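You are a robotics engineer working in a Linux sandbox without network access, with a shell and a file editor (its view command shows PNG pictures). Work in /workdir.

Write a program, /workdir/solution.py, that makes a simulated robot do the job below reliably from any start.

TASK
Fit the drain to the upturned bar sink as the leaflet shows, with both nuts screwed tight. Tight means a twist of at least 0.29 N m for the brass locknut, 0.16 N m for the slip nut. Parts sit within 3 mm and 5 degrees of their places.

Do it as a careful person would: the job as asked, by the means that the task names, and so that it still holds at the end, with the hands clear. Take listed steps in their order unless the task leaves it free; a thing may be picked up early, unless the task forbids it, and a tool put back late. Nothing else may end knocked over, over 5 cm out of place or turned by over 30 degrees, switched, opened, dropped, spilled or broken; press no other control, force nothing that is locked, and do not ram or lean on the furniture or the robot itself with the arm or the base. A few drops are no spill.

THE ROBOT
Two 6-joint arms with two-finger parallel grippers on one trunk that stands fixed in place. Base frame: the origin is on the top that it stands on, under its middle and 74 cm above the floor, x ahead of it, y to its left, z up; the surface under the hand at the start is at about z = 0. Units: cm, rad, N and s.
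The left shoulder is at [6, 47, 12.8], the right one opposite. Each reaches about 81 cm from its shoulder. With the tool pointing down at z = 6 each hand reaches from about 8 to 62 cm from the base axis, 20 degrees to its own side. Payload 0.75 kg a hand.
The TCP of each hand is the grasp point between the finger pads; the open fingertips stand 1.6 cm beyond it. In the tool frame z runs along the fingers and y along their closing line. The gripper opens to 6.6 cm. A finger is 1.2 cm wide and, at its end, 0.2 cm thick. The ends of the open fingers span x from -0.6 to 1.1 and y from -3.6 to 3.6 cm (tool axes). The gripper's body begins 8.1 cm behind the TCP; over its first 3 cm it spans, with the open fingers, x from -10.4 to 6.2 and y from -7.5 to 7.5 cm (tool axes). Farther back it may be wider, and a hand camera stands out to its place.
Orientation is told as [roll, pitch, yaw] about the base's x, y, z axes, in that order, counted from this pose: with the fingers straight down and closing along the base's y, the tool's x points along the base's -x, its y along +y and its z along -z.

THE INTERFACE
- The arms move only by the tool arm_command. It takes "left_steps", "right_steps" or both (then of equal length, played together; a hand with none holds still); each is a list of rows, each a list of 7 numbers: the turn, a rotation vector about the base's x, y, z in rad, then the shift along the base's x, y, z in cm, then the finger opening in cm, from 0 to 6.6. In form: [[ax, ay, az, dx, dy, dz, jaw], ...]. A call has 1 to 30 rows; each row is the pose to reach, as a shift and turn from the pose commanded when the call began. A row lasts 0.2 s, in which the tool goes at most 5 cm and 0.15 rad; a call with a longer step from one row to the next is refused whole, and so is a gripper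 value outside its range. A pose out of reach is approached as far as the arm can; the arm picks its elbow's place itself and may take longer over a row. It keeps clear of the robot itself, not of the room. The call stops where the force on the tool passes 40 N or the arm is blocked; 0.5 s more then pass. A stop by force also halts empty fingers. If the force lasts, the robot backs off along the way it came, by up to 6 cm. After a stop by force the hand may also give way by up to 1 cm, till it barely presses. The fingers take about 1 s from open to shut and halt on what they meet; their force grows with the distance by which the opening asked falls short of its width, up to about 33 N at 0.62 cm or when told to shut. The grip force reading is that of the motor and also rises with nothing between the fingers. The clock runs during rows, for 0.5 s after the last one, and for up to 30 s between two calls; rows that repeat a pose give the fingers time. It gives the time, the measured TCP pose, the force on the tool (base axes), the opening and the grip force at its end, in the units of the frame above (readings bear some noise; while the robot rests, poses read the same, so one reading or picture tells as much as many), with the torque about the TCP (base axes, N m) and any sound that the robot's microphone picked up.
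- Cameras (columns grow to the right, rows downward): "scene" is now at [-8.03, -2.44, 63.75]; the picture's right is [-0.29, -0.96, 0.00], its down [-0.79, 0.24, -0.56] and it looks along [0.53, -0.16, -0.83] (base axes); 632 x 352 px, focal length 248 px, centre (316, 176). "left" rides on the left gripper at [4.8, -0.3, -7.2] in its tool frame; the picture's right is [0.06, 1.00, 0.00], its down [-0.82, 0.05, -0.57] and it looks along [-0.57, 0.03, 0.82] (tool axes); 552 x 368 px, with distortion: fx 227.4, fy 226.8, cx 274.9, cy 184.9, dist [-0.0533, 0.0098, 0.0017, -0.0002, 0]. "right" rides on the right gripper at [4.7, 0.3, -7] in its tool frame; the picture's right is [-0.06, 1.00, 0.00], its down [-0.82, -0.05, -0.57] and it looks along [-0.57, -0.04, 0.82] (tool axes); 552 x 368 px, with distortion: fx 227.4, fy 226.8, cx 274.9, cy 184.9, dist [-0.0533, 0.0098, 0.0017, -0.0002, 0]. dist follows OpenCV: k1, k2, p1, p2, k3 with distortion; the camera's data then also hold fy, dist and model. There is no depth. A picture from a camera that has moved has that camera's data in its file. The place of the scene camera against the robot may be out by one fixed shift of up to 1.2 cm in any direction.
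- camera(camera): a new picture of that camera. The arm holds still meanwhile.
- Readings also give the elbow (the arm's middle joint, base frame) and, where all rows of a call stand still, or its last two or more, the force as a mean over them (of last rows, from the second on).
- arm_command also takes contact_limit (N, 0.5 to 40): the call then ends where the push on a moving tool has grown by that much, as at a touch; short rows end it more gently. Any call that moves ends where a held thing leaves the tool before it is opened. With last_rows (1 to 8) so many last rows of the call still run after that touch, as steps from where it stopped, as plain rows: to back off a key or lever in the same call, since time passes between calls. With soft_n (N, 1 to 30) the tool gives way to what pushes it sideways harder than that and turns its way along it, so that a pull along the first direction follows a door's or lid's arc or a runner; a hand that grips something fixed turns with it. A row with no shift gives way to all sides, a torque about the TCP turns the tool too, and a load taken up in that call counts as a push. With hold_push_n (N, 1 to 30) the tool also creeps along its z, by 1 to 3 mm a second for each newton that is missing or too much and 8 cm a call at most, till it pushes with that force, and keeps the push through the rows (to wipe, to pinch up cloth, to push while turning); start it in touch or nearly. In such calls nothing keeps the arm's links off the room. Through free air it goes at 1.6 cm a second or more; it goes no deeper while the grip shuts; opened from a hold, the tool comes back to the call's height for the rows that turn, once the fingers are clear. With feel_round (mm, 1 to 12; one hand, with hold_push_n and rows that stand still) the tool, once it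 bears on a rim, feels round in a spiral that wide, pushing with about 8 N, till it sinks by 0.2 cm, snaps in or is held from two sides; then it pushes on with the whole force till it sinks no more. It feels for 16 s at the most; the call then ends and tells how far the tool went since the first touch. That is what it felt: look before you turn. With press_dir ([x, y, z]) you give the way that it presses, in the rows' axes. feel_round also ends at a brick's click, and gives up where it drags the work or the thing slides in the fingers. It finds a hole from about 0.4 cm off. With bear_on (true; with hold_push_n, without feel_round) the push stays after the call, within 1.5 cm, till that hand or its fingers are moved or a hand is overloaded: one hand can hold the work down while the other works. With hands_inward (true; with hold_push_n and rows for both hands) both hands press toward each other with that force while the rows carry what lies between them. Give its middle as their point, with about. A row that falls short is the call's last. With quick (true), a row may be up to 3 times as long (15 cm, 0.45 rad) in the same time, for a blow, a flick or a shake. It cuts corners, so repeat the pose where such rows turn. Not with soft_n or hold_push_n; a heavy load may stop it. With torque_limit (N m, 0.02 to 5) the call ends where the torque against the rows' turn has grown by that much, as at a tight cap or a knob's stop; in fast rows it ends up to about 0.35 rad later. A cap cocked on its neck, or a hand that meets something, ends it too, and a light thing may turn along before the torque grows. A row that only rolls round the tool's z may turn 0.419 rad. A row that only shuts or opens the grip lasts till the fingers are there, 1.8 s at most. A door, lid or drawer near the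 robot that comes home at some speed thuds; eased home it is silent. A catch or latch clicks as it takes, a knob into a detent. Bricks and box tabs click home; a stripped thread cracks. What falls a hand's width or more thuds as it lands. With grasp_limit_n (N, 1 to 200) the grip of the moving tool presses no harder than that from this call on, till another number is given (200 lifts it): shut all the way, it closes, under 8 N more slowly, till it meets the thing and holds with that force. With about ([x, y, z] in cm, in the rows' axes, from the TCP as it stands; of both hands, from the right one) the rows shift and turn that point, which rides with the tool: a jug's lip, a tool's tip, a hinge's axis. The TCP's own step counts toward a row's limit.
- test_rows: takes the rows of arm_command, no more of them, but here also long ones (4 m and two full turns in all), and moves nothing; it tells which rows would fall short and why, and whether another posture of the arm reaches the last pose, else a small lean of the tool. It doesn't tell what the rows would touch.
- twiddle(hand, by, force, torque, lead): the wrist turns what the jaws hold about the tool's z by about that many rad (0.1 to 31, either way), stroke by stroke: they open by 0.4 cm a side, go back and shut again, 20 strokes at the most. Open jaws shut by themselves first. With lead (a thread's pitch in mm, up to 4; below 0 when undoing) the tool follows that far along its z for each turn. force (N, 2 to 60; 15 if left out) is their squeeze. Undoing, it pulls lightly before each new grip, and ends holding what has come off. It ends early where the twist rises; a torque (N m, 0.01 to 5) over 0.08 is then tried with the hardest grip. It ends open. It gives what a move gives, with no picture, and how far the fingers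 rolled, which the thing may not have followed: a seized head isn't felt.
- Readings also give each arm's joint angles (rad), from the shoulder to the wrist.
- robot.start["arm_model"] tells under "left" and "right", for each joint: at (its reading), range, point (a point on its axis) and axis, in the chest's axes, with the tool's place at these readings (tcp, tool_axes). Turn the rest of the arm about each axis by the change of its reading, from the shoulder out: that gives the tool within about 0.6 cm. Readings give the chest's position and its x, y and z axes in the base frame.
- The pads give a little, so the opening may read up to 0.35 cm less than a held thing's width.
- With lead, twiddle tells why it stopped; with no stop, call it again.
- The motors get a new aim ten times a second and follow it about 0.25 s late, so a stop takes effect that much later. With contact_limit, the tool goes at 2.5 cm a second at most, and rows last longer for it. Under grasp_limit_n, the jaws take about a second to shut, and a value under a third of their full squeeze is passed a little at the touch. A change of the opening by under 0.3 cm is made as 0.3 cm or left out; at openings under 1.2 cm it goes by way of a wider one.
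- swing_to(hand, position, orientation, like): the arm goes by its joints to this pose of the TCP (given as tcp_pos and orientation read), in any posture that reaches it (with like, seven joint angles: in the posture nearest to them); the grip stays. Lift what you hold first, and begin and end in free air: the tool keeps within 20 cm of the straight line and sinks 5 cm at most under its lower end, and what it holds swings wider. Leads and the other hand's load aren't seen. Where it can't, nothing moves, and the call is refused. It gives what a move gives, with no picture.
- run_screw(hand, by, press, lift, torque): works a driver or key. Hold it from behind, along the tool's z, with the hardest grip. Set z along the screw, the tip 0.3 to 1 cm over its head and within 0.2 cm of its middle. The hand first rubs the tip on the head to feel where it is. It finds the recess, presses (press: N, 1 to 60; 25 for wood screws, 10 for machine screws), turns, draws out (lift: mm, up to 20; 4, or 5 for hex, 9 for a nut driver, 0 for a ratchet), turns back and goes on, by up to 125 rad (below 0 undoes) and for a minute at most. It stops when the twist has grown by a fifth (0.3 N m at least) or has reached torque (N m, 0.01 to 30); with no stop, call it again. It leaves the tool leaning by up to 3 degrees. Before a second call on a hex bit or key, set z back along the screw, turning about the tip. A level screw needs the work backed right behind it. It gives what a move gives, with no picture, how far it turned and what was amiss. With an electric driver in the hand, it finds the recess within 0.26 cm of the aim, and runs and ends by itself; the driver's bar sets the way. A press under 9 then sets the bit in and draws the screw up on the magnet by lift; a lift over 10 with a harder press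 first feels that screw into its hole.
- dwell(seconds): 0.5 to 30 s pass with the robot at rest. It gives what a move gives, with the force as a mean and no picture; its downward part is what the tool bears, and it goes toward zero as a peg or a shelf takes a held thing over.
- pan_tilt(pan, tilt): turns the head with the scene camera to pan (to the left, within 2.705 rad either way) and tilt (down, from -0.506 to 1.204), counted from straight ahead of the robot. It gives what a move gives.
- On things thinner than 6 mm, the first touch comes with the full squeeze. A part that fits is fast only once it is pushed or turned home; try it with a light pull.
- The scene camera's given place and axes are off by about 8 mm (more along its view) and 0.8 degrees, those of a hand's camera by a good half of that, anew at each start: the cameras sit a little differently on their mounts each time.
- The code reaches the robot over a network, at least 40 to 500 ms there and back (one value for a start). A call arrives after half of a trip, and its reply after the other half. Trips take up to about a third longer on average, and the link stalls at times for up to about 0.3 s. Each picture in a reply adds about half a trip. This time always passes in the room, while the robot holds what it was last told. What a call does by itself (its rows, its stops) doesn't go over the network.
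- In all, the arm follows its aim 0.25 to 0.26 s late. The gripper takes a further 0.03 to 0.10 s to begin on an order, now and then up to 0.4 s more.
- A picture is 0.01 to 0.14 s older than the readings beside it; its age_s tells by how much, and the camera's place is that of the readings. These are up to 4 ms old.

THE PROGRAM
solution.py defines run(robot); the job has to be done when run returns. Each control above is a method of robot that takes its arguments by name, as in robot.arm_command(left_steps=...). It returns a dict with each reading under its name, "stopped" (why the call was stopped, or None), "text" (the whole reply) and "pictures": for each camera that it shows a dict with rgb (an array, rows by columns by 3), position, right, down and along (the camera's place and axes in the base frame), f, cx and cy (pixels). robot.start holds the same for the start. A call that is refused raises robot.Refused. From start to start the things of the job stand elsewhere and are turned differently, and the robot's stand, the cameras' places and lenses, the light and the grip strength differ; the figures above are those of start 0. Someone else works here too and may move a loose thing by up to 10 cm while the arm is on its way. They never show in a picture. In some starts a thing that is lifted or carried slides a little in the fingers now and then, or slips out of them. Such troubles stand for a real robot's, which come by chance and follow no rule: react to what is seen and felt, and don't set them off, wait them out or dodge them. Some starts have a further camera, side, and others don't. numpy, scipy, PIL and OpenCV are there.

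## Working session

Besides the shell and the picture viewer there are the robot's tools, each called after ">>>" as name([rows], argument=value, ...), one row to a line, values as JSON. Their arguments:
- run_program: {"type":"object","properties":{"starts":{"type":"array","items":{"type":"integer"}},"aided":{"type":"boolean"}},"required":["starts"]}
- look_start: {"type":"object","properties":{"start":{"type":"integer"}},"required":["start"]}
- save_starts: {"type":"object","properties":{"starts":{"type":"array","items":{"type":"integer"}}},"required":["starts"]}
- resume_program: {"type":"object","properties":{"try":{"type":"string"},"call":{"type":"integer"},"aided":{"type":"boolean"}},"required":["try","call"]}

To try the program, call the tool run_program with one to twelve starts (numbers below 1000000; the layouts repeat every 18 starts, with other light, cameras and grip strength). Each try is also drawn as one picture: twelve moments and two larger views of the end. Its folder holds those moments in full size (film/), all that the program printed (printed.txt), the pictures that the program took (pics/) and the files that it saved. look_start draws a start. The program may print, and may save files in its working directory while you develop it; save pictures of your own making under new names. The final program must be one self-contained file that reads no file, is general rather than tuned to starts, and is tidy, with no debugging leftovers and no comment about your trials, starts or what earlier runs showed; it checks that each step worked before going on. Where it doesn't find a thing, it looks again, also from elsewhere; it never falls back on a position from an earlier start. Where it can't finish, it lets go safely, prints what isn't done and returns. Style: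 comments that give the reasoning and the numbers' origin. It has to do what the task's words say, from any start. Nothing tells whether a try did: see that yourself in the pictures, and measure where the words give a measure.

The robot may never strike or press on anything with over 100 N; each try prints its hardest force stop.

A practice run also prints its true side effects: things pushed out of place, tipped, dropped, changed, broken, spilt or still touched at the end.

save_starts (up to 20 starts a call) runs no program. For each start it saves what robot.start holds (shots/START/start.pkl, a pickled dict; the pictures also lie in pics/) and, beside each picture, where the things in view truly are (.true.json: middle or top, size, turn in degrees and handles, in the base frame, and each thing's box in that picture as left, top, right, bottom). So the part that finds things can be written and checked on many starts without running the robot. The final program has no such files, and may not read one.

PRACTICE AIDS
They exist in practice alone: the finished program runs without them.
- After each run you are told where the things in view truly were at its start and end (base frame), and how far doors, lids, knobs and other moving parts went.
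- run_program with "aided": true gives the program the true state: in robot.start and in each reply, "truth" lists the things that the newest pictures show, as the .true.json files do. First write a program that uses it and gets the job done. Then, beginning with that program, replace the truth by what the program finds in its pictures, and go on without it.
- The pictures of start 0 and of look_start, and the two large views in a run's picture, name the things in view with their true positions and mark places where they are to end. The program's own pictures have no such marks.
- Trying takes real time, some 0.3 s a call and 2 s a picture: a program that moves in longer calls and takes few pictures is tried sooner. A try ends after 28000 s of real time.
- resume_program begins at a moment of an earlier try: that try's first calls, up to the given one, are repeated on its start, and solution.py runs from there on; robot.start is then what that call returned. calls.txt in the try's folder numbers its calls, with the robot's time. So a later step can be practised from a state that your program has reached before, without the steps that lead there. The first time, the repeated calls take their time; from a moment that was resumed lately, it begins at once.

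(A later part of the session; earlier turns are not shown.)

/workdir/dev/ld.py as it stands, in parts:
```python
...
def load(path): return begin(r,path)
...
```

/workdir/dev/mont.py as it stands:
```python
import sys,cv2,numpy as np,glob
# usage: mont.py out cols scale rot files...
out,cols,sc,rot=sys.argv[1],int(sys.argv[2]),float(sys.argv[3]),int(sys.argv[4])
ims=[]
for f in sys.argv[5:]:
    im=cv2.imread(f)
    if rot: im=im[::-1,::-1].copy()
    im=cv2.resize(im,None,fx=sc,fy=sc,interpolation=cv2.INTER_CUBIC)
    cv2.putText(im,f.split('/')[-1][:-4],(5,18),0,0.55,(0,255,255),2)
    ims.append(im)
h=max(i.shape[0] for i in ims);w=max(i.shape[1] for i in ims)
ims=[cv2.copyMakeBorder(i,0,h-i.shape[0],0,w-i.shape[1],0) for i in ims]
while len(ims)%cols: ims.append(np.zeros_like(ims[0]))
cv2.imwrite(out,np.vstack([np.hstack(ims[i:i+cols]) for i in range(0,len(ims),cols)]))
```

```bash
cd /workdir; python3 dev/check.py 033; grep -v -E "s (arm_command|camera)$" runs/033_start187/calls.txt | head; python3 - <<'EOF'
import glob,json
for f in sorted(glob.glob('/workdir/runs/033_start187/pics/*.json')):
    j=json.load(open(f)); print(f.split('/')[-1], [round(x,1) for x in j['position']], [round(x,2) for x in j['along']], {k:v for k,v in j.items() if k in('t','time')})
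EOF
```

```text
000_left.json [21.9, 32.1, 42.7] [0.56, 0.04, -0.83] {}
000_right.json [25.5, -46.7, 39.6] [0.56, -0.04, -0.83] {}
000_scene.json [0.8, 359.3, 153.0] [0.06, -0.92, -0.38] {}
000_side.json [-304.2, 543.5, 153.4] [0.51, -0.83, -0.21] {}
010_left.json [21.8, 41.8, 38.9] [0.65, 0.03, -0.76] {}
013_left.json [25.2, 38.7, 35.0] [0.22, 0.62, -0.75] {}
015_left.json [31.2, 35.9, 36.4] [0.79, 0.04, -0.61] {}
018_left.json [37.2, 20.9, 37.7] [0.58, -0.54, -0.61] {}
020_left.json [25.5, 18.6, 37.3] [0.35, -0.8, -0.49] {}
023_left.json [27.8, 28.7, 36.6] [0.27, -0.6, -0.75] {}
025_left.json [21.8, 23.9, 35.7] [-0.54, -0.38, -0.76] {}
028_left.json [30.0, 39.8, 38.1] [-0.37, -0.26, -0.89] {}
030_left.json [27.9, 46.8, 35.1] [-0.24, -0.38, -0.89] {}
033_left.json [23.7, 41.1, 38.8] [0.27, -0.35, -0.9] {}
037_right.json [21.8, -41.9, 38.8] [0.65, -0.03, -0.76] {}
039_right.json [25.3, -38.6, 34.9] [0.22, -0.62, -0.76] {}
042_right.json [31.2, -35.8, 36.4] [0.79, -0.05, -0.61] {}
044_right.json [37.1, -20.9, 37.7] [0.58, 0.54, -0.61] {}
047_right.json [25.4, -18.7, 37.3] [0.35, 0.8, -0.49] {}
049_right.json [27.9, -28.6, 36.6] [0.27, 0.59, -0.76] {}
052_right.json [21.8, -23.9, 35.7] [-0.53, 0.37, -0.76] {}
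054_right.json [30.0, -39.8, 37.9] [-0.36, 0.26, -0.89] {}
057_right.json [28.2, -46.8, 34.9] [-0.24, 0.38, -0.9] {}
059_right.json [23.8, -41.0, 38.7] [0.27, 0.36, -0.89] {}
064_right.json [29.5, 0.2, 30.8] [-0.14, 0.89, -0.42] {}
066_right.json [22.8, 0.2, 33.4] [0.36, 0.79, -0.5] {}
069_right.json [18.0, 4.8, 30.8] [0.77, 0.51, -0.39] {}
071_right.json [21.6, -1.6, 25.8] [0.38, 0.92, -0.08] {}
075_left.json [18.3, 14.2, 30.9] [0.83, -0.4, -0.38] {}
077_left.json [23.6, 15.9, 35.3] [0.39, -0.57, -0.72] {}
080_left.json [28.6, 19.9, 30.1] [-0.07, -0.85, -0.52] {}
083_left.json [18.0, 32.5, 14.3] [0.62, -0.01, -0.78] {}
092_left.json [17.9, 32.7, 11.4] [0.61, -0.0, -0.79] {}
096_left.json [17.8, 32.8, 14.1] [0.61, 0.0, -0.79] {}
099_left.json [21.4, 10.6, 30.1] [0.34, -0.47, -0.81] {}
102_left.json [21.4, 10.6, 28.6] [0.33, -0.47, -0.82] {}
110_left.json [21.4, 10.7, 24.8] [0.32, -0.48, -0.82] {}
115_left.json [21.7, 20.1, 29.3] [0.41, -0.66, -0.62] {}
118_left.json [31.4, 42.3, 14.0] [0.67, 0.0, -0.74] {}
121_left.json [31.7, 42.4, 10.8] [0.65, 0.0, -0.76] {}
125_left.json [31.9, 42.6, 13.5] [0.65, 0.01, -0.76] {}
128_left.json [29.5, 16.5, 30.3] [0.38, -0.53, -0.76] {}
136_left.json [29.4, 16.4, 28.6] [0.37, -0.53, -0.77] {}
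147_left.json [29.4, 16.4, 24.5] [0.36, -0.52, -0.77] {}
151_left.json [22.0, 20.2, 29.7] [0.42, -0.66, -0.62] {}
155_right.json [18.6, -21.6, 13.8] [0.93, 0.18, -0.33] {}
160_right.json [20.4, -21.3, 10.3] [0.92, 0.18, -0.34] {}
171_right.json [21.4, -21.3, 13.1] [0.93, 0.18, -0.34] {}
174_right.json [31.4, 0.6, 30.4] [0.39, 0.86, -0.34] {}
178_right.json [23.6, 3.3, 29.6] [0.38, 0.87, -0.31] {}
194_right.json [23.6, 3.1, 20.9] [0.37, 0.87, -0.32] {}
199_right.json [21.8, -1.5, 34.5] [0.35, 0.77, -0.53] {}
202_right.json [-1.3, -22.0, 10.1] [0.88, -0.14, -0.45] {}
209_right.json [0.3, -22.8, 7.3] [0.87, -0.13, -0.48] {}
217_right.json [1.3, -22.6, 10.4] [0.87, -0.13, -0.48] {}
223_right.json [29.1, 1.7, 28.3] [0.36, 0.83, -0.43] {}
227_right.json [23.9, 4.1, 27.2] [0.37, 0.81, -0.45] {}
237_right.json [23.8, 4.0, 24.6] [0.36, 0.82, -0.45] {}
241_right.json [23.1, 2.2, 28.8] [0.35, 0.8, -0.49] {}
245_left.json [23.2, 18.3, 28.4] [0.46, -0.77, -0.44] {}
253_left.json [23.3, 7.3, 26.1] [0.6, 0.27, -0.75] {}
259_left.json [23.3, 7.3, 26.0] [0.6, 0.28, -0.75] {}
264_left.json [23.3, 7.3, 25.9] [0.6, 0.28, -0.75] {}
269_left.json [23.3, 7.3, 25.8] [0.6, 0.28, -0.75] {}
275_left.json [23.3, 7.3, 25.6] [0.6, 0.28, -0.75] {}
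280_left.json [23.3, 7.3, 25.7] [0.6, 0.27, -0.75] {}
285_left.json [23.3, 7.3, 25.4] [0.6, 0.28, -0.75] {}
291_left.json [23.4, 7.3, 25.4] [0.6, 0.28, -0.75] {}
310_left.json [23.2, 7.3, 25.3] [0.6, 0.27, -0.75] {}
334_left.json [23.4, 16.9, 29.7] [0.42, -0.68, -0.6] {}
338_right.json [48.5, -7.3, 11.0] [-0.08, 0.89, -0.44] {}
346_right.json [48.2, -5.3, 7.6] [-0.09, 0.89, -0.44] {}
356_right.json [48.0, -4.6, 10.8] [-0.09, 0.89, -0.44] {}
363_left.json [37.6, 20.8, 37.7] [0.58, -0.52, -0.62] {}
365_left.json [42.0, 6.8, 15.7] [0.49, -0.48, -0.73] {}
369_right.json [49.7, -8.1, 10.2] [-0.24, 0.9, -0.37] {}
374_right.json [49.2, -5.8, 7.0] [-0.25, 0.9, -0.36] {}
383_right.json [48.8, -4.8, 9.5] [-0.25, 0.9, -0.36] {}
385_right.json [28.3, 1.7, 26.4] [0.37, 0.87, -0.33] {}
395_right.json [23.6, 3.3, 25.5] [0.37, 0.87, -0.32] {}
397_right.json [23.6, 3.2, 25.2] [0.37, 0.88, -0.31] {}
401_right.json [23.2, 1.9, 30.9] [0.36, 0.8, -0.48] {}
403_right.json [3.8, -18.2, 16.5] [0.81, 0.49, -0.33] {}
408_right.json [5.4, -17.3, 13.1] [0.81, 0.49, -0.33] {}
416_right.json [8.8, -15.4, 15.9] [0.81, 0.48, -0.33] {}
418_right.json [27.9, 2.2, 30.3] [0.38, 0.87, -0.32] {}
423_right.json [23.8, 3.5, 29.2] [0.38, 0.88, -0.3] {}
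426_right.json [23.8, 3.7, 28.0] [0.38, 0.87, -0.31] {}
430_right.json [22.2, -0.1, 37.9] [0.38, 0.87, -0.3] {}
434_left.json [31.6, 54.5, 13.9] [0.53, 0.43, -0.74] {}
439_left.json [31.6, 54.9, 10.6] [0.52, 0.43, -0.74] {}
443_left.json [31.8, 54.9, 13.4] [0.51, 0.43, -0.74] {}
445_left.json [29.7, 16.4, 38.5] [0.37, -0.5, -0.78] {}
452_left.json [25.0, 13.9, 37.2] [0.38, -0.52, -0.77] {}
466_left.json [25.2, 14.0, 28.4] [0.36, -0.53, -0.77] {}
470_left.json [22.9, 18.8, 34.1] [0.44, -0.69, -0.58] {}
472_left.json [21.6, 20.8, 36.1] [0.46, -0.76, -0.45] {}
483_left.json [23.2, 7.4, 28.5] [0.6, 0.27, -0.76] {}
488_left.json [23.2, 7.3, 28.2] [0.6, 0.27, -0.75] {}
493_left.json [23.2, 7.3, 28.1] [0.6, 0.27, -0.76] {}
498_left.json [23.2, 7.2, 28.0] [0.6, 0.27, -0.75] {}
503_left.json [23.3, 7.3, 27.8] [0.6, 0.27, -0.75] {}
509_left.json [23.3, 7.2, 27.7] [0.6, 0.27, -0.75] {}
514_left.json [23.2, 7.4, 27.7] [0.6, 0.27, -0.75] {}
540_left.json [23.0, 18.0, 33.9] [0.42, -0.66, -0.62] {}
```

View /workdir/tmp/wash_033.png

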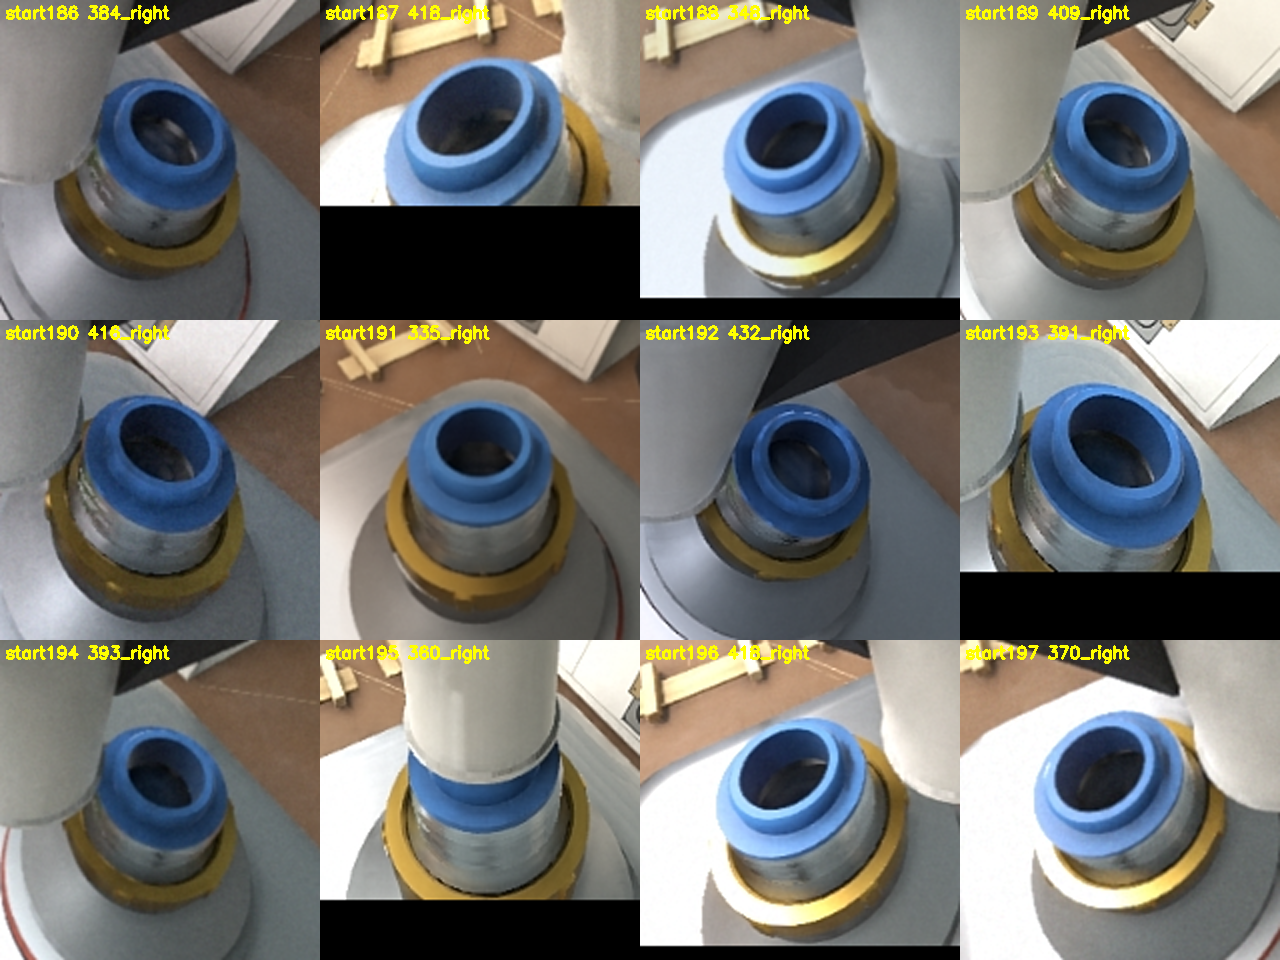

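View /workdir/tmp/last_033.png

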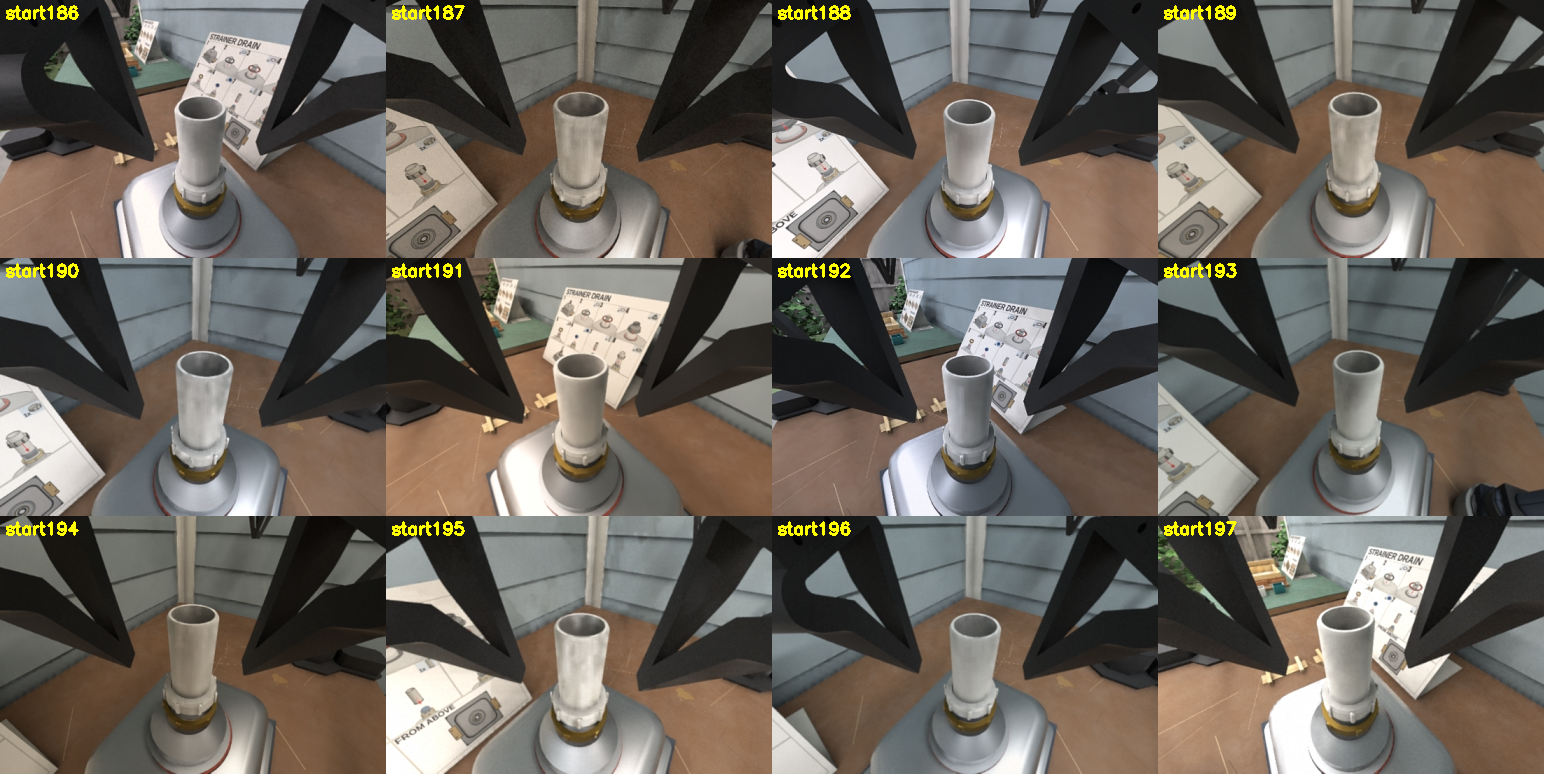

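View /workdir/runs/033_start187/film.png

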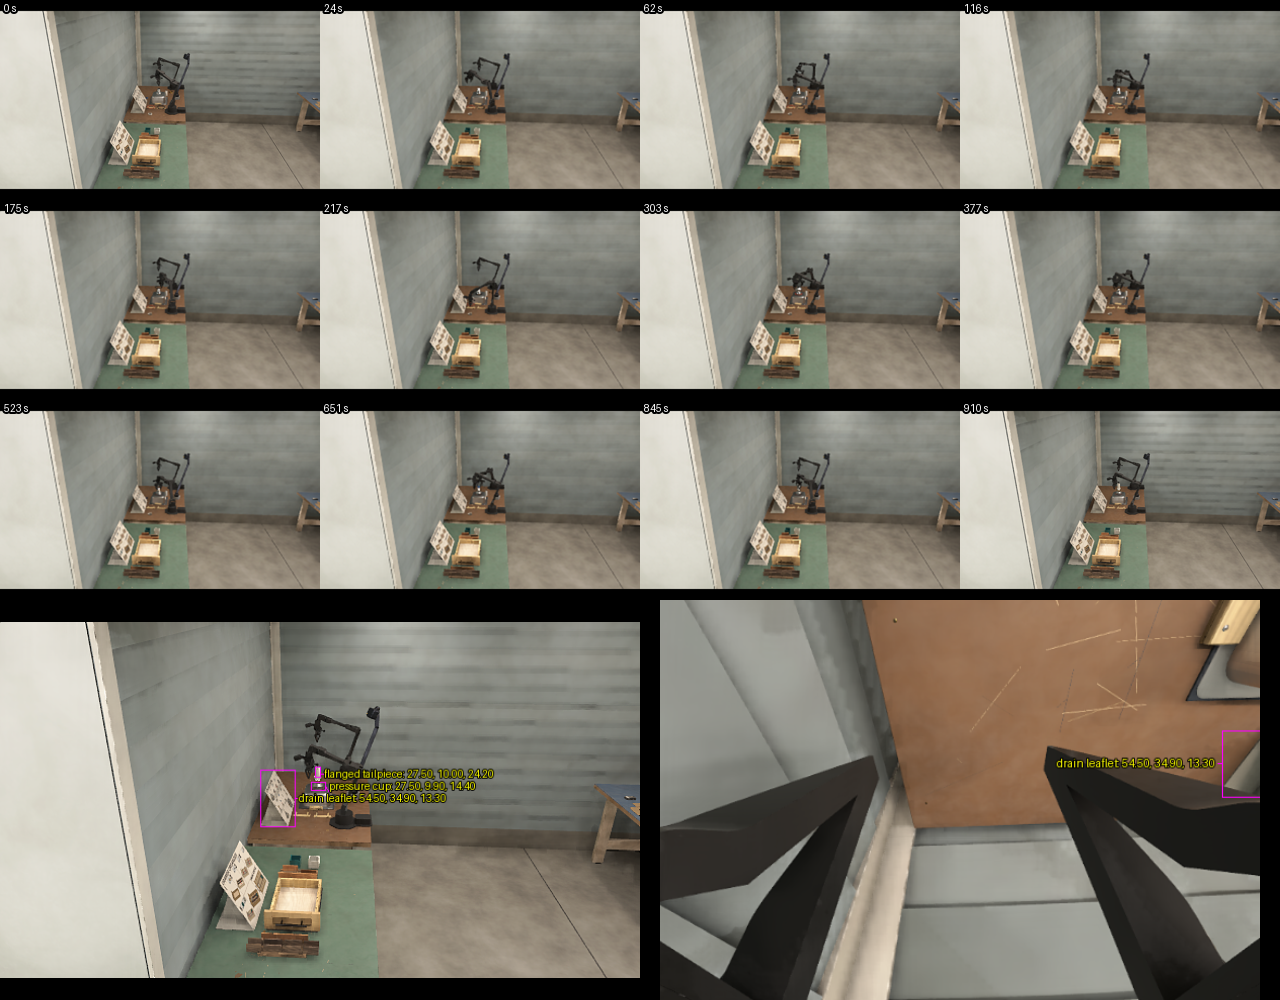

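```bash
cd /workdir; python3 - <<'EOF'
import glob,json
d='/workdir/runs/033_start187'
pics=[f.split('/')[-1][:-5] for f in sorted(glob.glob(d+'/pics/*.json')) if not f.split('/')[-1].startswith('000')]
L=[l.split() for l in open(d+'/calls.txt') if l[0].isdigit()]
k=0;prev=0
for l in L:
    tag=''
    if l[3]=='camera': tag=pics[k]; k+=1
    t=float(l[1])
    if 175<=int(l[0])<=205 : print(l[0],t,round(t-prev,1),l[3:],tag)
    prev=t
EOF
head -3 runs/033_start187/calls.txt
```

```text
175 341.8 1.3 ['arm_command'] 
176 343.0 1.2 ['arm_command'] 
177 343.3 0.3 ['camera'] 209_right
178 345.2 1.9 ['arm_command'] 
179 346.4 1.2 ['arm_command'] 
180 347.6 1.2 ['arm_command'] 
181 348.8 1.2 ['arm_command'] 
182 350.2 1.4 ['arm_command'] 
183 351.8 1.6 ['arm_command'] 
184 353.8 2.0 ['arm_command'] 
185 354.1 0.3 ['camera'] 217_right
186 357.3 3.2 ['arm_command'] 
187 359.3 2.0 ['arm_command'] 
188 361.3 2.0 ['arm_command'] 
189 366.3 5.0 ['arm_command'] 
190 366.6 0.3 ['camera'] 223_right
191 369.4 2.8 ['arm_command'] 
192 370.9 1.5 ['arm_command'] 
193 372.4 1.5 ['arm_command'] 
194 372.7 0.3 ['camera'] 227_right
195 374.2 1.5 ['arm_command'] 
196 375.6 1.4 ['arm_command'] 
197 377.1 1.5 ['arm_command'] 
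198 378.3 1.2 ['arm_command'] 
199 379.5 1.2 ['arm_command'] 
200 380.8 1.3 ['arm_command'] 
201 382.0 1.2 ['arm_command'] 
202 383.2 1.2 ['arm_command'] 
203 383.5 0.3 ['camera'] 237_right
204 385.4 1.9 ['arm_command'] 
205 387.6 2.2 ['arm_command'] 
1 1.9 s arm_command
2 3.9 s arm_command
3 5.9 s arm_command
```

```bash
cd /workdir; cat > solution.py <<'EOF'
def run(robot):
    print(robot.start["stopped"], robot.start["text"][:1500])
EOF
python3 dev/mont.py tmp/m187.png 3 1.0 1 runs/033_start187/pics/202_right.png runs/033_start187/pics/209_right.png runs/033_start187/pics/217_right.png
```

```text
(no output)
```

>>> resume_program(try="033_start187", call=183)

```text
start 187: the program ran to its end; ended at 352 s after 0 calls; force stops 1, the hardest at 46 N; side effects: drain locknut is still touched; picture: runs/034_start187/film.png
truly, at the start (base frame, cm): rubber gasket middle [22.0, 37.5, 1.8], turned -90.0 degrees; friction ring middle [37.0, 37.5, 1.7], turned -90.0 degrees; pressure cup middle [30.4, -20.8, 2.6], turned 50.0 degrees; sealing washer middle [47.2, 2.7, 0.8], turned 31.0 degrees; flanged tailpiece middle [16.9, -12.4, 4.0], turned 7.0 degrees; slip nut middle [35.9, 58.5, 0.8], turned 119.0 degrees; drain leaflet middle [54.5, 34.9, 13.3], turned -89.0 degrees
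truly, at the end (base frame, cm): rubber gasket middle [27.4, 10.0, 11.4], turned -147.0 degrees; friction ring middle [27.6, 10.0, 11.7], turned -151.0 degrees; pressure cup middle [27.5, 9.9, 14.4], turned 110.0 degrees; sealing washer middle [47.2, 2.7, 0.8], turned 31.0 degrees; flanged tailpiece middle [16.9, -12.4, 4.0], turned 7.0 degrees; brass locknut middle [9.7, -24.9, 0.6], turned 50.0 degrees; slip nut middle [35.9, 58.5, 0.8], turned 119.0 degrees; drain leaflet middle [54.5, 34.9, 13.3], turned -89.0 degrees
None t: 351.8
left_tcp_pos: [31.02, 43.79, 34.21]
left_orientation: [0.098, -0.108, -0.072]
left_contact_force: [-0.2, 0.2, 0.6]
left_mean force: [0.19, 0.11, -0.02]
left_wrist_torque: [-0.02, 0.01, -0.03]
left_opening: 6.58
left_grasp_force: 0.2
left_joint angles: [0.215, -0.347, 0.0, 1.546, -0.117, 1.85, 0.112]
left_elbow: [1.5, 47.99, 43.0]
right_tcp_pos: [8.26, -23.85, 1.69]
right_orientation: [0.082, -0.454, -0.178]
right_contact_force: [1.0, -0.9, 0.3]
right_mean force: [0.32, -0.84, -0.01]
right_wrist_torque: [0.04, -0.01, 0.06]
right_opening: 5.8
right_grasp_force: 18.8
right_joint angles: [1.85, -0.024, 0.0, 2.489, -0.578, 0.899, 2.424]
right_elbow: [4.61, -42.02, 42.89]
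right joints allow a turn about the tool's z of: [0.524, -5.411]
chest position: [0.01, -0.01, 12.81]
chest axes: [[1.0, 0.0, 0.0], [0.0, 1.0, 0.0], [0.0, 0.0, 1.0]]
stops so far: 1, the hardest at 46 N
```

View /workdir/tmp/m187.png

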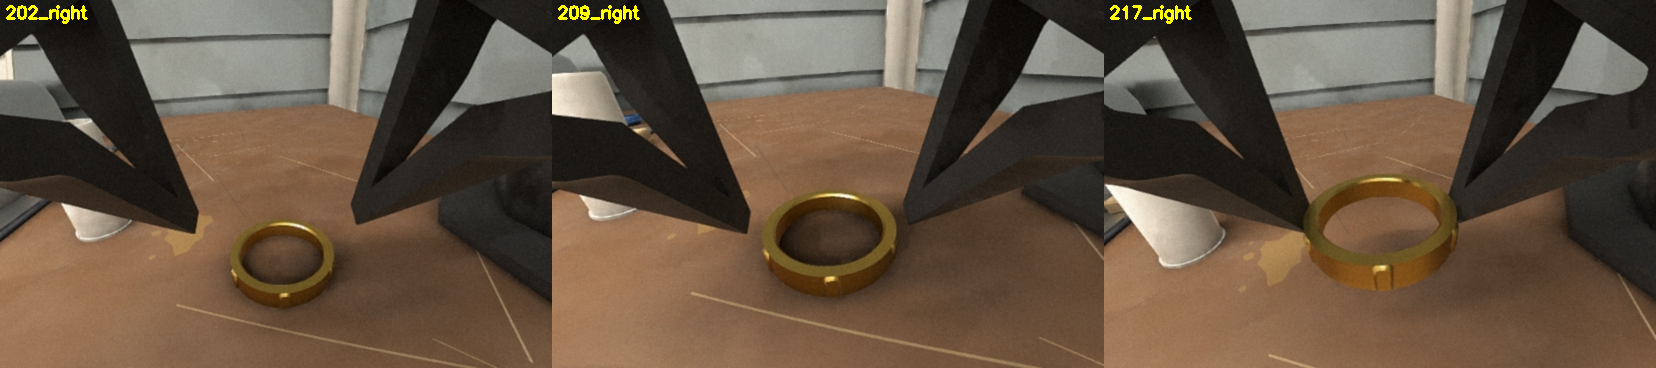

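```bash
cd /workdir; cp dev/solution_032.py solution.py; md5sum solution.py
```

```text
ddf8414c2a4bdea926b4d7a7fee90956  solution.py
```

```bash
cd /workdir; cat > solution.py <<'EOF'
def run(robot):
    print(robot.start["stopped"], "\n".join(l for l in robot.start["text"].split("\n") if not l.startswith(("left", "chest"))))
EOF
```

```text
(no output)
```

>>> resume_program(try="033_start187", call=182)

```text
start 187: the program ran to its end; ended at 350 s after 0 calls; force stops 1, the hardest at 46 N; side effects: none; picture: runs/035_start187/film.png
truly, at the start (base frame, cm): rubber gasket middle [22.0, 37.5, 1.8], turned -90.0 degrees; friction ring middle [37.0, 37.5, 1.7], turned -90.0 degrees; pressure cup middle [30.4, -20.8, 2.6], turned 50.0 degrees; sealing washer middle [47.2, 2.7, 0.8], turned 31.0 degrees; flanged tailpiece middle [16.9, -12.4, 4.0], turned 7.0 degrees; slip nut middle [35.9, 58.5, 0.8], turned 119.0 degrees; drain leaflet middle [54.5, 34.9, 13.3], turned -89.0 degrees
truly, at the end (base frame, cm): rubber gasket middle [27.4, 10.0, 11.4], turned -147.0 degrees; friction ring middle [27.6, 10.0, 11.7], turned -151.0 degrees; pressure cup middle [27.5, 9.9, 14.4], turned 110.0 degrees; sealing washer middle [47.2, 2.7, 0.8], turned 31.0 degrees; flanged tailpiece middle [16.9, -12.4, 4.0], turned 7.0 degrees; brass locknut middle [9.7, -25.0, 0.6], turned 50.0 degrees; slip nut middle [35.9, 58.5, 0.8], turned 119.0 degrees; drain leaflet middle [54.5, 34.9, 13.3], turned -89.0 degrees
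stopped in row 2 (right hand): the force on the tool passed its limit at 46 N (the readings are from after the stop); the commanded pose is now the measured one t: 350.2
right_tcp_pos: [8.26, -23.86, 1.68]
right_orientation: [0.082, -0.454, -0.18]
right_contact_force: [-0.3, 0.9, 3.5]
right_wrist_torque: [-0.05, 0.06, -0.05]
right_opening: 6.58
right_grasp_force: 0.1
right_joint angles: [1.85, -0.026, 0.0, 2.489, -0.578, 0.897, 2.426]
right_elbow: [4.58, -42.01, 42.92]
right joints allow a turn about the tool's z of: [0.524, -5.411]
stops so far: 1, the hardest at 46 N
stopped in row 2 (right hand): the force on the tool passed its limit at 46 N (the readings are from after the stop); the commanded pose is now the measured one
```

>>> resume_program(try="033_start187", call=181)

```text
start 187: the program ran to its end; ended at 349 s after 0 calls; force stops 0; side effects: none; picture: runs/036_start187/film.png
truly, at the start (base frame, cm): rubber gasket middle [22.0, 37.5, 1.8], turned -90.0 degrees; friction ring middle [37.0, 37.5, 1.7], turned -90.0 degrees; pressure cup middle [30.4, -20.8, 2.6], turned 50.0 degrees; sealing washer middle [47.2, 2.7, 0.8], turned 31.0 degrees; flanged tailpiece middle [16.9, -12.4, 4.0], turned 7.0 degrees; slip nut middle [35.9, 58.5, 0.8], turned 119.0 degrees; drain leaflet middle [54.5, 34.9, 13.3], turned -89.0 degrees
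truly, at the end (base frame, cm): rubber gasket middle [27.4, 10.0, 11.4], turned -147.0 degrees; friction ring middle [27.6, 10.0, 11.7], turned -151.0 degrees; pressure cup middle [27.5, 9.9, 14.4], turned 110.0 degrees; sealing washer middle [47.2, 2.7, 0.8], turned 31.0 degrees; flanged tailpiece middle [16.9, -12.4, 4.0], turned 7.0 degrees; brass locknut middle [9.7, -25.0, 0.6], turned 50.0 degrees; slip nut middle [35.9, 58.5, 0.8], turned 119.0 degrees; drain leaflet middle [54.5, 34.9, 13.3], turned -89.0 degrees
None t: 348.8
right_tcp_pos: [8.23, -23.88, 1.67]
right_orientation: [0.08, -0.45, -0.178]
right_contact_force: [-12.2, -2.0, 37.2]
right_wrist_torque: [-1.44, 0.39, -0.48]
right_opening: 6.61
right_grasp_force: 0.1
right_joint angles: [1.848, -0.026, 0.0, 2.489, -0.574, 0.895, 2.421]
right_elbow: [4.58, -42.01, 42.92]
right joints allow a turn about the tool's z of: [0.524, -5.411]
```

```bash
cd /workdir; cp dev/solution_032.py solution.py; md5sum solution.py
```

```text
ddf8414c2a4bdea926b4d7a7fee90956  solution.py
```

```bash
cd /workdir; python3 - <<'EOF'
import glob,re,numpy as np
F=[]
for f in sorted(glob.glob('runs/02[4-9]_*/log.txt')+glob.glob('runs/031_*/log.txt')):
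    for l in open(f):
        if '] down ' in l:
            a=re.findall(r'\[([^\]\[]*)\]',l)
            m=np.array(a[1].split(),float); fo=np.array(a[2].split(),float); F.append(np.r_[m,fo])
F=np.array(F); n=np.linalg.norm(F[:,3:],axis=1)
print(len(F),np.percentile(n,[50,90,99,99.9,100]),np.percentile(F[:,5],[0,1,50,90,99,99.9,100]))
print(F[n>15].round(2))
EOF
grep -h "] grip " runs/02[89]_*/log.txt | awk '{print}' | sed 's/.*grip //' | sort -k1,1 | awk 'NR%8==0' | head -30; grep -h STOPPED runs/02[4-9]_*/log.txt runs/030_*/log.txt | cut -c1-170 | grep -i force
```

```text
1096 [ 5.64712316  7.19513671  8.23528315  8.73651641 10.06777036] [-4.7   -3.3    1.2    2.3    3.2    5.262  6.9  ]
[]
friction ring [ 0.048  0.071 -0.031] [0.061 0.099 0.051] 1.01 11.2
friction ring [-0.034  0.025 -0.076] [-0.023  0.106 -0.106] 1.13 11.8
friction ring [0.099 0.039 0.181] 1.15 12.1
locknut [ 0.124 -0.016 -0.041] 5.87 17.8
locknut [-0.04  -0.008 -0.057] 5.99 17.5
locknut [0.025 0.058 0.077] [0.004 0.038 0.027] 5.99 17.5
pressure cup [ 0.067 -0.046  0.031] [ 0.027 -0.007 -0.019] 5.58 18.6
pressure cup [-0.026  0.062 -0.032] 5.64 18.5
pressure cup [0.074 0.109 0.012] 5.6 18.6
rubber gasket [ 0.017  0.082 -0.065] 0.99 12.8
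rubber gasket [-0.001  0.025  0.037] [-0.13  -0.015 -0.072] 1.15 10.4
rubber gasket [-0.057  0.048  0.018] [-0.029  0.096  0.037] 0.99 12.6
sealing washer [ 0.008 -0.125 -0.094] 3.98 8.1
sealing washer [-0.017 -0.003  0.015] [ 0.034 -0.013  0.045] 4.0 8.4
sealing washer [-0.077 -0.048  0.034] [ 0.164 -0.036  0.325] 3.94 6.3
slip nut [ 0.017 -0.001 -0.076] [ 0.136 -0.081 -0.066] 5.53 12.8
slip nut [ 0.143 -0.052  0.026] 5.49 12.4
slip nut [-0.075  0.038 -0.006] 5.48 12.7
slip nut [0.067 0.145 0.027] 5.52 13.9
tailpiece [-0.01  -0.015 -0.048] [ 0.076 -0.034 -0.086] 3.7 16.4
tailpiece [-0.078 -0.046  0.021] [-0.138 -0.035 -0.029] 3.72 13.1
tailpiece [-0.212  0.07  -0.164] 3.72 13.8
  [c223 799s] STOPPED arm_command stopped in row 2 (right hand): the force on the tool passed its limit at 42 N (the readings are from after the stop); the commanded pose
  [c572 2196s] STOPPED arm_command stopped in row 12 (right hand): the force on the tool passed its limit at 46 N (the readings are from after the stop); the commanded po
  [c586 2227s] STOPPED arm_command stopped in row 11 (right hand): the force on the tool passed its limit at 44 N (the readings are from after the stop); the commanded po
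  [c251 1314s] STOPPED arm_command None t: 755.6 | left_tcp_pos: [4.5, 4.99, 6.55] | left_orientation: [-0.925, 0.138, 0.365] | left_contact_force: [0.3, 1.9, 2.3] | left
  [c262 1372s] STOPPED arm_command None t: 798.0 | left_tcp_pos: [5.06, 4.29, 5.69] | left_orientation: [-0.897, 0.115, 0.367] | left_contact_force: [1.0, 2.0, 1.2] | lef
  [c273 1433s] STOPPED arm_command None t: 840.8 | left_tcp_pos: [4.44, 3.58, 5.69] | left_orientation: [1.004, -0.021, -2.859] | left_contact_force: [0.1, 3.0, 0.2] | le
  [c274 1434s] STOPPED arm_command None t: 841.8 | left_tcp_pos: [4.47, 3.57, 5.7] | left_orientation: [1.003, -0.023, -2.856] | left_contact_force: [0.6, 2.7, 0.7] | lef
  [c275 1445s] STOPPED arm_command None t: 847.3 | left_tcp_pos: [4.45, 3.48, 5.74] | left_orientation: [1.003, -0.023, -2.856] | left_contact_force: [-0.4, 1.0, 0.3] | l
  [c276 1448s] STOPPED arm_command None t: 848.7 | left_tcp_pos: [4.45, 3.48, 5.74] | left_orientation: [1.003, -0.023, -2.856] | left_contact_force: [-0.3, 1.5, 0.7] | l
  [c277 1458s] STOPPED arm_command None t: 854.3 | left_tcp_pos: [4.47, 3.45, 5.73] | left_orientation: [1.005, -0.022, -2.856] | left_contact_force: [0.5, 1.7, 1.3] | le
  [c278 1461s] STOPPED arm_command None t: 855.6 | left_tcp_pos: [4.47, 3.44, 5.73] | left_orientation: [1.005, -0.022, -2.856] | left_contact_force: [0.0, 0.7, 1.7] | le
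  [c279 1471s] STOPPED arm_command None t: 859.9 | left_tcp_pos: [4.48, 3.43, 5.72] | left_orientation: [1.005, -0.022, -2.856] | left_contact_force: [-0.5, 0.1, 1.8] | l
  [c280 1474s] STOPPED arm_command None t: 861.2 | left_tcp_pos: [4.48, 3.43, 5.72] | left_orientation: [1.005, -0.022, -2.856] | left_contact_force: [0.1, 0.9, 0.1] | le
  [c281 1487s] STOPPED arm_command None t: 865.7 | left_tcp_pos: [4.49, 3.41, 5.7] | left_orientation: [1.004, -0.023, -2.855] | left_contact_force: [0.3, 0.4, 0.1] | lef
  [c282 1489s] STOPPED arm_command None t: 866.9 | left_tcp_pos: [4.5, 3.41, 5.69] | left_orientation: [1.004, -0.023, -2.855] | left_contact_force: [-0.1, 0.1, 0.4] | le
  [c283 1505s] STOPPED arm_command None t: 871.5 | left_tcp_pos: [4.5, 3.4, 5.68] | left_orientation: [1.004, -0.023, -2.855] | left_contact_force: [-0.1, 0.8, 0.4] | lef
  [c284 1507s] STOPPED arm_command None t: 872.8 | left_tcp_pos: [4.51, 3.4, 5.68] | left_orientation: [1.004, -0.023, -2.855] | left_contact_force: [-0.7, 0.4, 0.1] | le
  [c285 1520s] STOPPED arm_command None t: 877.3 | left_tcp_pos: [4.51, 3.4, 5.67] | left_orientation: [1.004, -0.021, -2.855] | left_contact_force: [0.3, 0.6, -0.5] | le
  [c286 1522s] STOPPED arm_command None t: 878.6 | left_tcp_pos: [4.52, 3.4, 5.66] | left_orientation: [1.004, -0.021, -2.855] | left_contact_force: [0.1, 0.3, 1.5] | lef
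  [c287 1535s] STOPPED arm_command None t: 883.5 | left_tcp_pos: [4.52, 3.4, 5.65] | left_orientation: [1.004, -0.021, -2.855] | left_contact_force: [0.4, 1.1, 1.7] | lef
  [c288 1538s] STOPPED arm_command None t: 884.8 | left_tcp_pos: [4.52, 3.4, 5.65] | left_orientation: [1.004, -0.021, -2.855] | left_contact_force: [-0.3, 0.3, 1.4] | le
  [c289 1555s] STOPPED arm_command None t: 890.1 | left_tcp_pos: [4.55, 3.42, 5.64] | left_orientation: [1.004, -0.021, -2.854] | left_contact_force: [-0.3, 0.1, 0.8] | l
  [c290 1557s] STOPPED arm_command None t: 891.4 | left_tcp_pos: [4.55, 3.42, 5.63] | left_orientation: [1.004, -0.021, -2.854] | left_contact_force: [0.5, -0.1, 0.9] | l
  [c291 1573s] STOPPED arm_command None t: 898.0 | left_tcp_pos: [4.56, 3.42, 5.62] | left_orientation: [1.004, -0.021, -2.854] | left_contact_force: [0.0, -0.7, 1.6] | l
  [c292 1576s] STOPPED arm_command None t: 899.5 | left_tcp_pos: [4.56, 3.42, 5.62] | left_orientation: [1.004, -0.021, -2.854] | left_contact_force: [-0.1, 0.7, 0.7] | l
  [c293 1593s] STOPPED arm_command None t: 905.2 | left_tcp_pos: [4.57, 3.42, 5.61] | left_orientation: [1.004, -0.021, -2.854] | left_contact_force: [0.0, 0.0, 0.0] | le
  [c294 1596s] STOPPED arm_command None t: 906.6 | left_tcp_pos: [4.57, 3.42, 5.61] | left_orientation: [1.004, -0.021, -2.854] | left_contact_force: [0.2, -0.3, 0.1] | l
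  [c295 1612s] STOPPED arm_command None t: 912.4 | left_tcp_pos: [4.57, 3.42, 5.6] | left_orientation: [1.004, -0.021, -2.854] | left_contact_force: [-0.2, 0.7, 0.7] | le
  [c296 1615s] STOPPED arm_command None t: 913.8 | left_tcp_pos: [4.57, 3.42, 5.6] | left_orientation: [1.004, -0.021, -2.854] | left_contact_force: [0.1, 0.3, -0.4] | le
  [c297 1624s] STOPPED arm_command None t: 918.5 | left_tcp_pos: [4.57, 3.42, 5.59] | left_orientation: [1.002, -0.021, -2.854] | left_contact_force: [0.1, 0.4, 0.5] | le
  [c298 1628s] STOPPED arm_command None t: 920.0 | left_tcp_pos: [4.58, 3.42, 5.59] | left_orientation: [1.002, -0.021, -2.854] | left_contact_force: [0.3, -0.3, 0.2] | l
  [c299 1632s] STOPPED arm_command None t: 921.6 | left_tcp_pos: [4.58, 3.42, 5.59] | left_orientation: [1.002, -0.021, -2.854] | left_contact_force: [-0.4, -0.1, 0.3] | 
  [c300 1635s] STOPPED arm_command None t: 922.9 | left_tcp_pos: [4.58, 3.42, 5.59] | left_orientation: [1.002, -0.021, -2.854] | left_contact_force: [-0.4, 0.3, 0.7] | l
  [c301 1639s] STOPPED arm_command None t: 924.6 | left_tcp_pos: [4.58, 3.42, 5.59] | left_orientation: [1.002, -0.021, -2.854] | left_contact_force: [-0.1, 0.6, -0.1] | 
  [c302 1642s] STOPPED arm_command None t: 926.0 | left_tcp_pos: [4.58, 3.42, 5.59] | left_orientation: [1.002, -0.021, -2.854] | left_contact_force: [0.3, 0.0, 0.2] | le
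  [c303 1646s] STOPPED arm_command None t: 927.7 | left_tcp_pos: [4.58, 3.42, 5.57] | left_orientation: [1.002, -0.021, -2.854] | left_contact_force: [-0.2, -0.4, 0.7] | 
  [c304 1649s] STOPPED arm_command None t: 929.1 | left_tcp_pos: [4.58, 3.42, 5.57] | left_orientation: [1.002, -0.021, -2.854] | left_contact_force: [-0.8, 1.2, -0.1] | 
  [c305 1654s] STOPPED arm_command None t: 931.1 | left_tcp_pos: [4.58, 3.42, 5.57] | left_orientation: [1.002, -0.021, -2.854] | left_contact_force: [-0.4, -0.6, 0.2] | 
  [c306 1657s] STOPPED arm_command None t: 932.5 | left_tcp_pos: [4.58, 3.42, 5.57] | left_orientation: [1.002, -0.021, -2.854] | left_contact_force: [-0.1, -0.5, -0.1] |
  [c307 1660s] STOPPED arm_command None t: 934.3 | left_tcp_pos: [4.58, 3.42, 5.57] | left_orientation: [1.002, -0.021, -2.854] | left_contact_force: [-0.3, 0.2, -0.2] | 
  [c308 1663s] STOPPED arm_command None t: 935.7 | left_tcp_pos: [4.58, 3.42, 5.57] | left_orientation: [1.002, -0.021, -2.854] | left_contact_force: [-0.3, 0.0, 1.1] | l
  [c309 1670s] STOPPED arm_command None t: 939.5 | left_tcp_pos: [4.58, 3.45, 5.52] | left_orientation: [0.998, -0.019, -2.854] | left_contact_force: [0.1, 0.4, -1.0] | l
  [c310 1673s] STOPPED arm_command None t: 940.9 | left_tcp_pos: [4.59, 3.54, 5.42] | left_orientation: [0.992, -0.016, -2.854] | left_contact_force: [-0.9, -0.5, -1.8] |
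  [c311 1679s] STOPPED arm_command None t: 943.9 | left_tcp_pos: [4.58, 3.51, 5.46] | left_orientation: [0.993, -0.016, -2.853] | left_contact_force: [-0.3, -0.2, -1.3] |
  [c312 1682s] STOPPED arm_command None t: 945.3 | left_tcp_pos: [4.58, 3.52, 5.47] | left_orientation: [0.993, -0.016, -2.853] | left_contact_force: [-0.3, -1.0, -1.4] |
  [c313 1688s] STOPPED arm_command None t: 948.4 | left_tcp_pos: [4.58, 3.5, 5.5] | left_orientation: [0.993, -0.016, -2.853] | left_contact_force: [0.1, -1.2, -1.5] | le
  [c314 1690s] STOPPED arm_command None t: 949.8 | left_tcp_pos: [4.58, 3.49, 5.52] | left_orientation: [0.995, -0.017, -2.854] | left_contact_force: [-0.1, -0.1, -1.2] |
  [c315 1696s] STOPPED arm_command None t: 953.1 | left_tcp_pos: [4.59, 3.47, 5.54] | left_orientation: [0.995, -0.017, -2.854] | left_contact_force: [-0.4, -1.4, -0.9] |
  [c316 1698s] STOPPED arm_command None t: 954.5 | left_tcp_pos: [4.59, 3.46, 5.56] | left_orientation: [0.995, -0.017, -2.854] | left_contact_force: [0.0, -0.7, -0.6] | 
  [c317 1706s] STOPPED arm_command None t: 958.1 | left_tcp_pos: [4.59, 3.45, 5.59] | left_orientation: [0.995, -0.017, -2.854] | left_contact_force: [-0.7, -0.4, -0.9] |
  [c434 1670s] STOPPED arm_command stopped in row 3 (right hand): the force on the tool passed its limit at 47 N (the readings are from after the stop); the commanded pos
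  [c108 406s] STOPPED arm_command None t: 217.2 | left_tcp_pos: [25.29, 48.32, 2.72] | left_orientation: [0.058, -0.331, -1.333] | left_contact_force: [-0.3, 1.0, 1.4] | 
  [c293 1303s] STOPPED arm_command stopped in row 8 (right hand): the force on the tool passed its limit at 40 N (the readings are from after the stop); the commanded pos
  [c305 1334s] STOPPED arm_command stopped in row 8 (right hand): the force on the tool passed its limit at 40 N (the readings are from after the stop); the commanded pos
  [c320 1363s] STOPPED arm_command stopped in row 8 (right hand): the force on the tool passed its limit at 40 N (the readings are from after the stop); the commanded pos
  [c330 1392s] STOPPED arm_command stopped in row 8 (right hand): the force on the tool passed its limit at 41 N (the readings are from after the stop); the commanded pos
  [c341 1420s] STOPPED arm_command stopped in row 1 (right hand): the force on the tool passed its limit at 40 N (the readings are from after the stop); the commanded pos
  [c351 1446s] STOPPED arm_command stopped in row 8 (right hand): the force on the tool passed its limit at 42 N (the readings are from after the stop); the commanded pos
  [c361 1473s] STOPPED arm_command stopped in row 8 (right hand): the force on the tool passed its limit at 41 N (the readings are from after the stop); the commanded pos
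  [c373 1510s] STOPPED arm_command stopped in row 8 (right hand): the force on the tool passed its limit at 40 N (the readings are from after the stop); the commanded pos
  [c388 1544s] STOPPED arm_command stopped in row 8 (right hand): the force on the tool passed its limit at 47 N (the readings are from after the stop); the commanded pos
  [c401 1576s] STOPPED arm_command stopped in row 2 (right hand): the force on the tool passed its limit at 40 N (the readings are from after the stop); the commanded pos
  [c410 1606s] STOPPED arm_command stopped in row 8 (right hand): the force on the tool passed its limit at 42 N (the readings are from after the stop); the commanded pos
  [c429 1672s] STOPPED arm_command stopped in row 3 (right hand): the force on the tool passed its limit at 43 N (the readings are from after the stop); the commanded pos
  [c438 1697s] STOPPED arm_command stopped in row 8 (right hand): the force on the tool passed its limit at 44 N (the readings are from after the stop); the commanded pos
  [c252 1337s] STOPPED arm_command stopped in row 20 (right hand): the force on the tool passed its limit at 53 N (the readings are from after the stop); the commanded po
  [c262 1367s] STOPPED arm_command stopped in row 4 (right hand): the force on the tool passed its limit at 40 N (the readings are from after the stop); the commanded pos
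  [c293 1516s] STOPPED arm_command stopped in row 2 (right hand): the force on the tool passed its limit at 40 N (the readings are from after the stop); the commanded pos
  [c386 2082s] STOPPED arm_command stopped in row 4 (right hand): the force on the tool passed its limit at 45 N (the readings are from after the stop); the commanded pos
  [c366 1454s] STOPPED arm_command stopped in row 18 (right hand): the force on the tool passed its limit at 40 N (the readings are from after the stop); the commanded po
  [c528 2265s] STOPPED arm_command stopped in row 17 (left hand): the force on the tool passed its limit at 40 N (the readings are from after the stop); the commanded pos
  [c539 2309s] STOPPED arm_command stopped in row 17 (left hand): the force on the tool passed its limit at 71 N (the readings are from after the stop); the commanded pos
  [c594 2555s] STOPPED arm_command stopped in row 4 (right hand): the force on the tool passed its limit at 43 N (the readings are from after the stop); the commanded pos
  [c609 2590s] STOPPED arm_command stopped in row 3 (right hand): the force on the tool passed its limit at 42 N (the readings are from after the stop); the commanded pos
  [c621 2622s] STOPPED arm_command stopped in row 11 (right hand): the force on the tool passed its limit at 40 N (the readings are from after the stop); the commanded po
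  [c630 2650s] STOPPED arm_command stopped in row 11 (right hand): the force on the tool passed its limit at 43 N (the readings are from after the stop); the commanded po
  [c649 2722s] STOPPED arm_command stopped in row 5 (right hand): the force on the tool passed its limit at 41 N (the readings are from after the stop); the commanded pos
  [c660 2762s] STOPPED arm_command stopped in row 5 (right hand): the force on the tool passed its limit at 40 N (the readings are from after the stop); the commanded pos
  [c189 950s] STOPPED arm_command stopped in row 1 (left hand): the force on the tool passed its limit at 51 N (the readings are from after the stop); the commanded pose 
  [c592 2950s] STOPPED arm_command None t: 1485.5 | left_tcp_pos: [30.94, 43.04, 34.11] | left_orientation: [-0.012, -0.103, 0.031] | left_contact_force: [0.9, -0.3, 0.6]
  [c376 1792s] STOPPED arm_command None t: 883.7 | left_tcp_pos: [31.09, 42.31, 34.19] | left_orientation: [-0.084, -0.119, -0.121] | left_contact_force: [0.0, 0.6, 0.7] 
  [c378 1794s] STOPPED arm_command None t: 885.5 | left_tcp_pos: [31.09, 42.31, 34.19] | left_orientation: [-0.084, -0.119, -0.121] | left_contact_force: [0.4, 0.0, 0.0] 
  [c144 770s] STOPPED arm_command None t: 328.6 | left_tcp_pos: [24.98, 39.25, 4.69] | left_orientation: [-0.016, -0.949, -1.464] | left_contact_force: [1.0, 0.4, 1.1] | 
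  [c146 772s] STOPPED arm_command None t: 331.0 | left_tcp_pos: [24.84, 39.94, 4.33] | left_orientation: [-0.01, -0.951, -1.466] | left_contact_force: [-0.7, -2.3, 1.6] |
  [c637 4774s] STOPPED arm_command stopped in row 12 (right hand): the force on the tool passed its limit at 41 N (the readings are from after the stop); the commanded po
```

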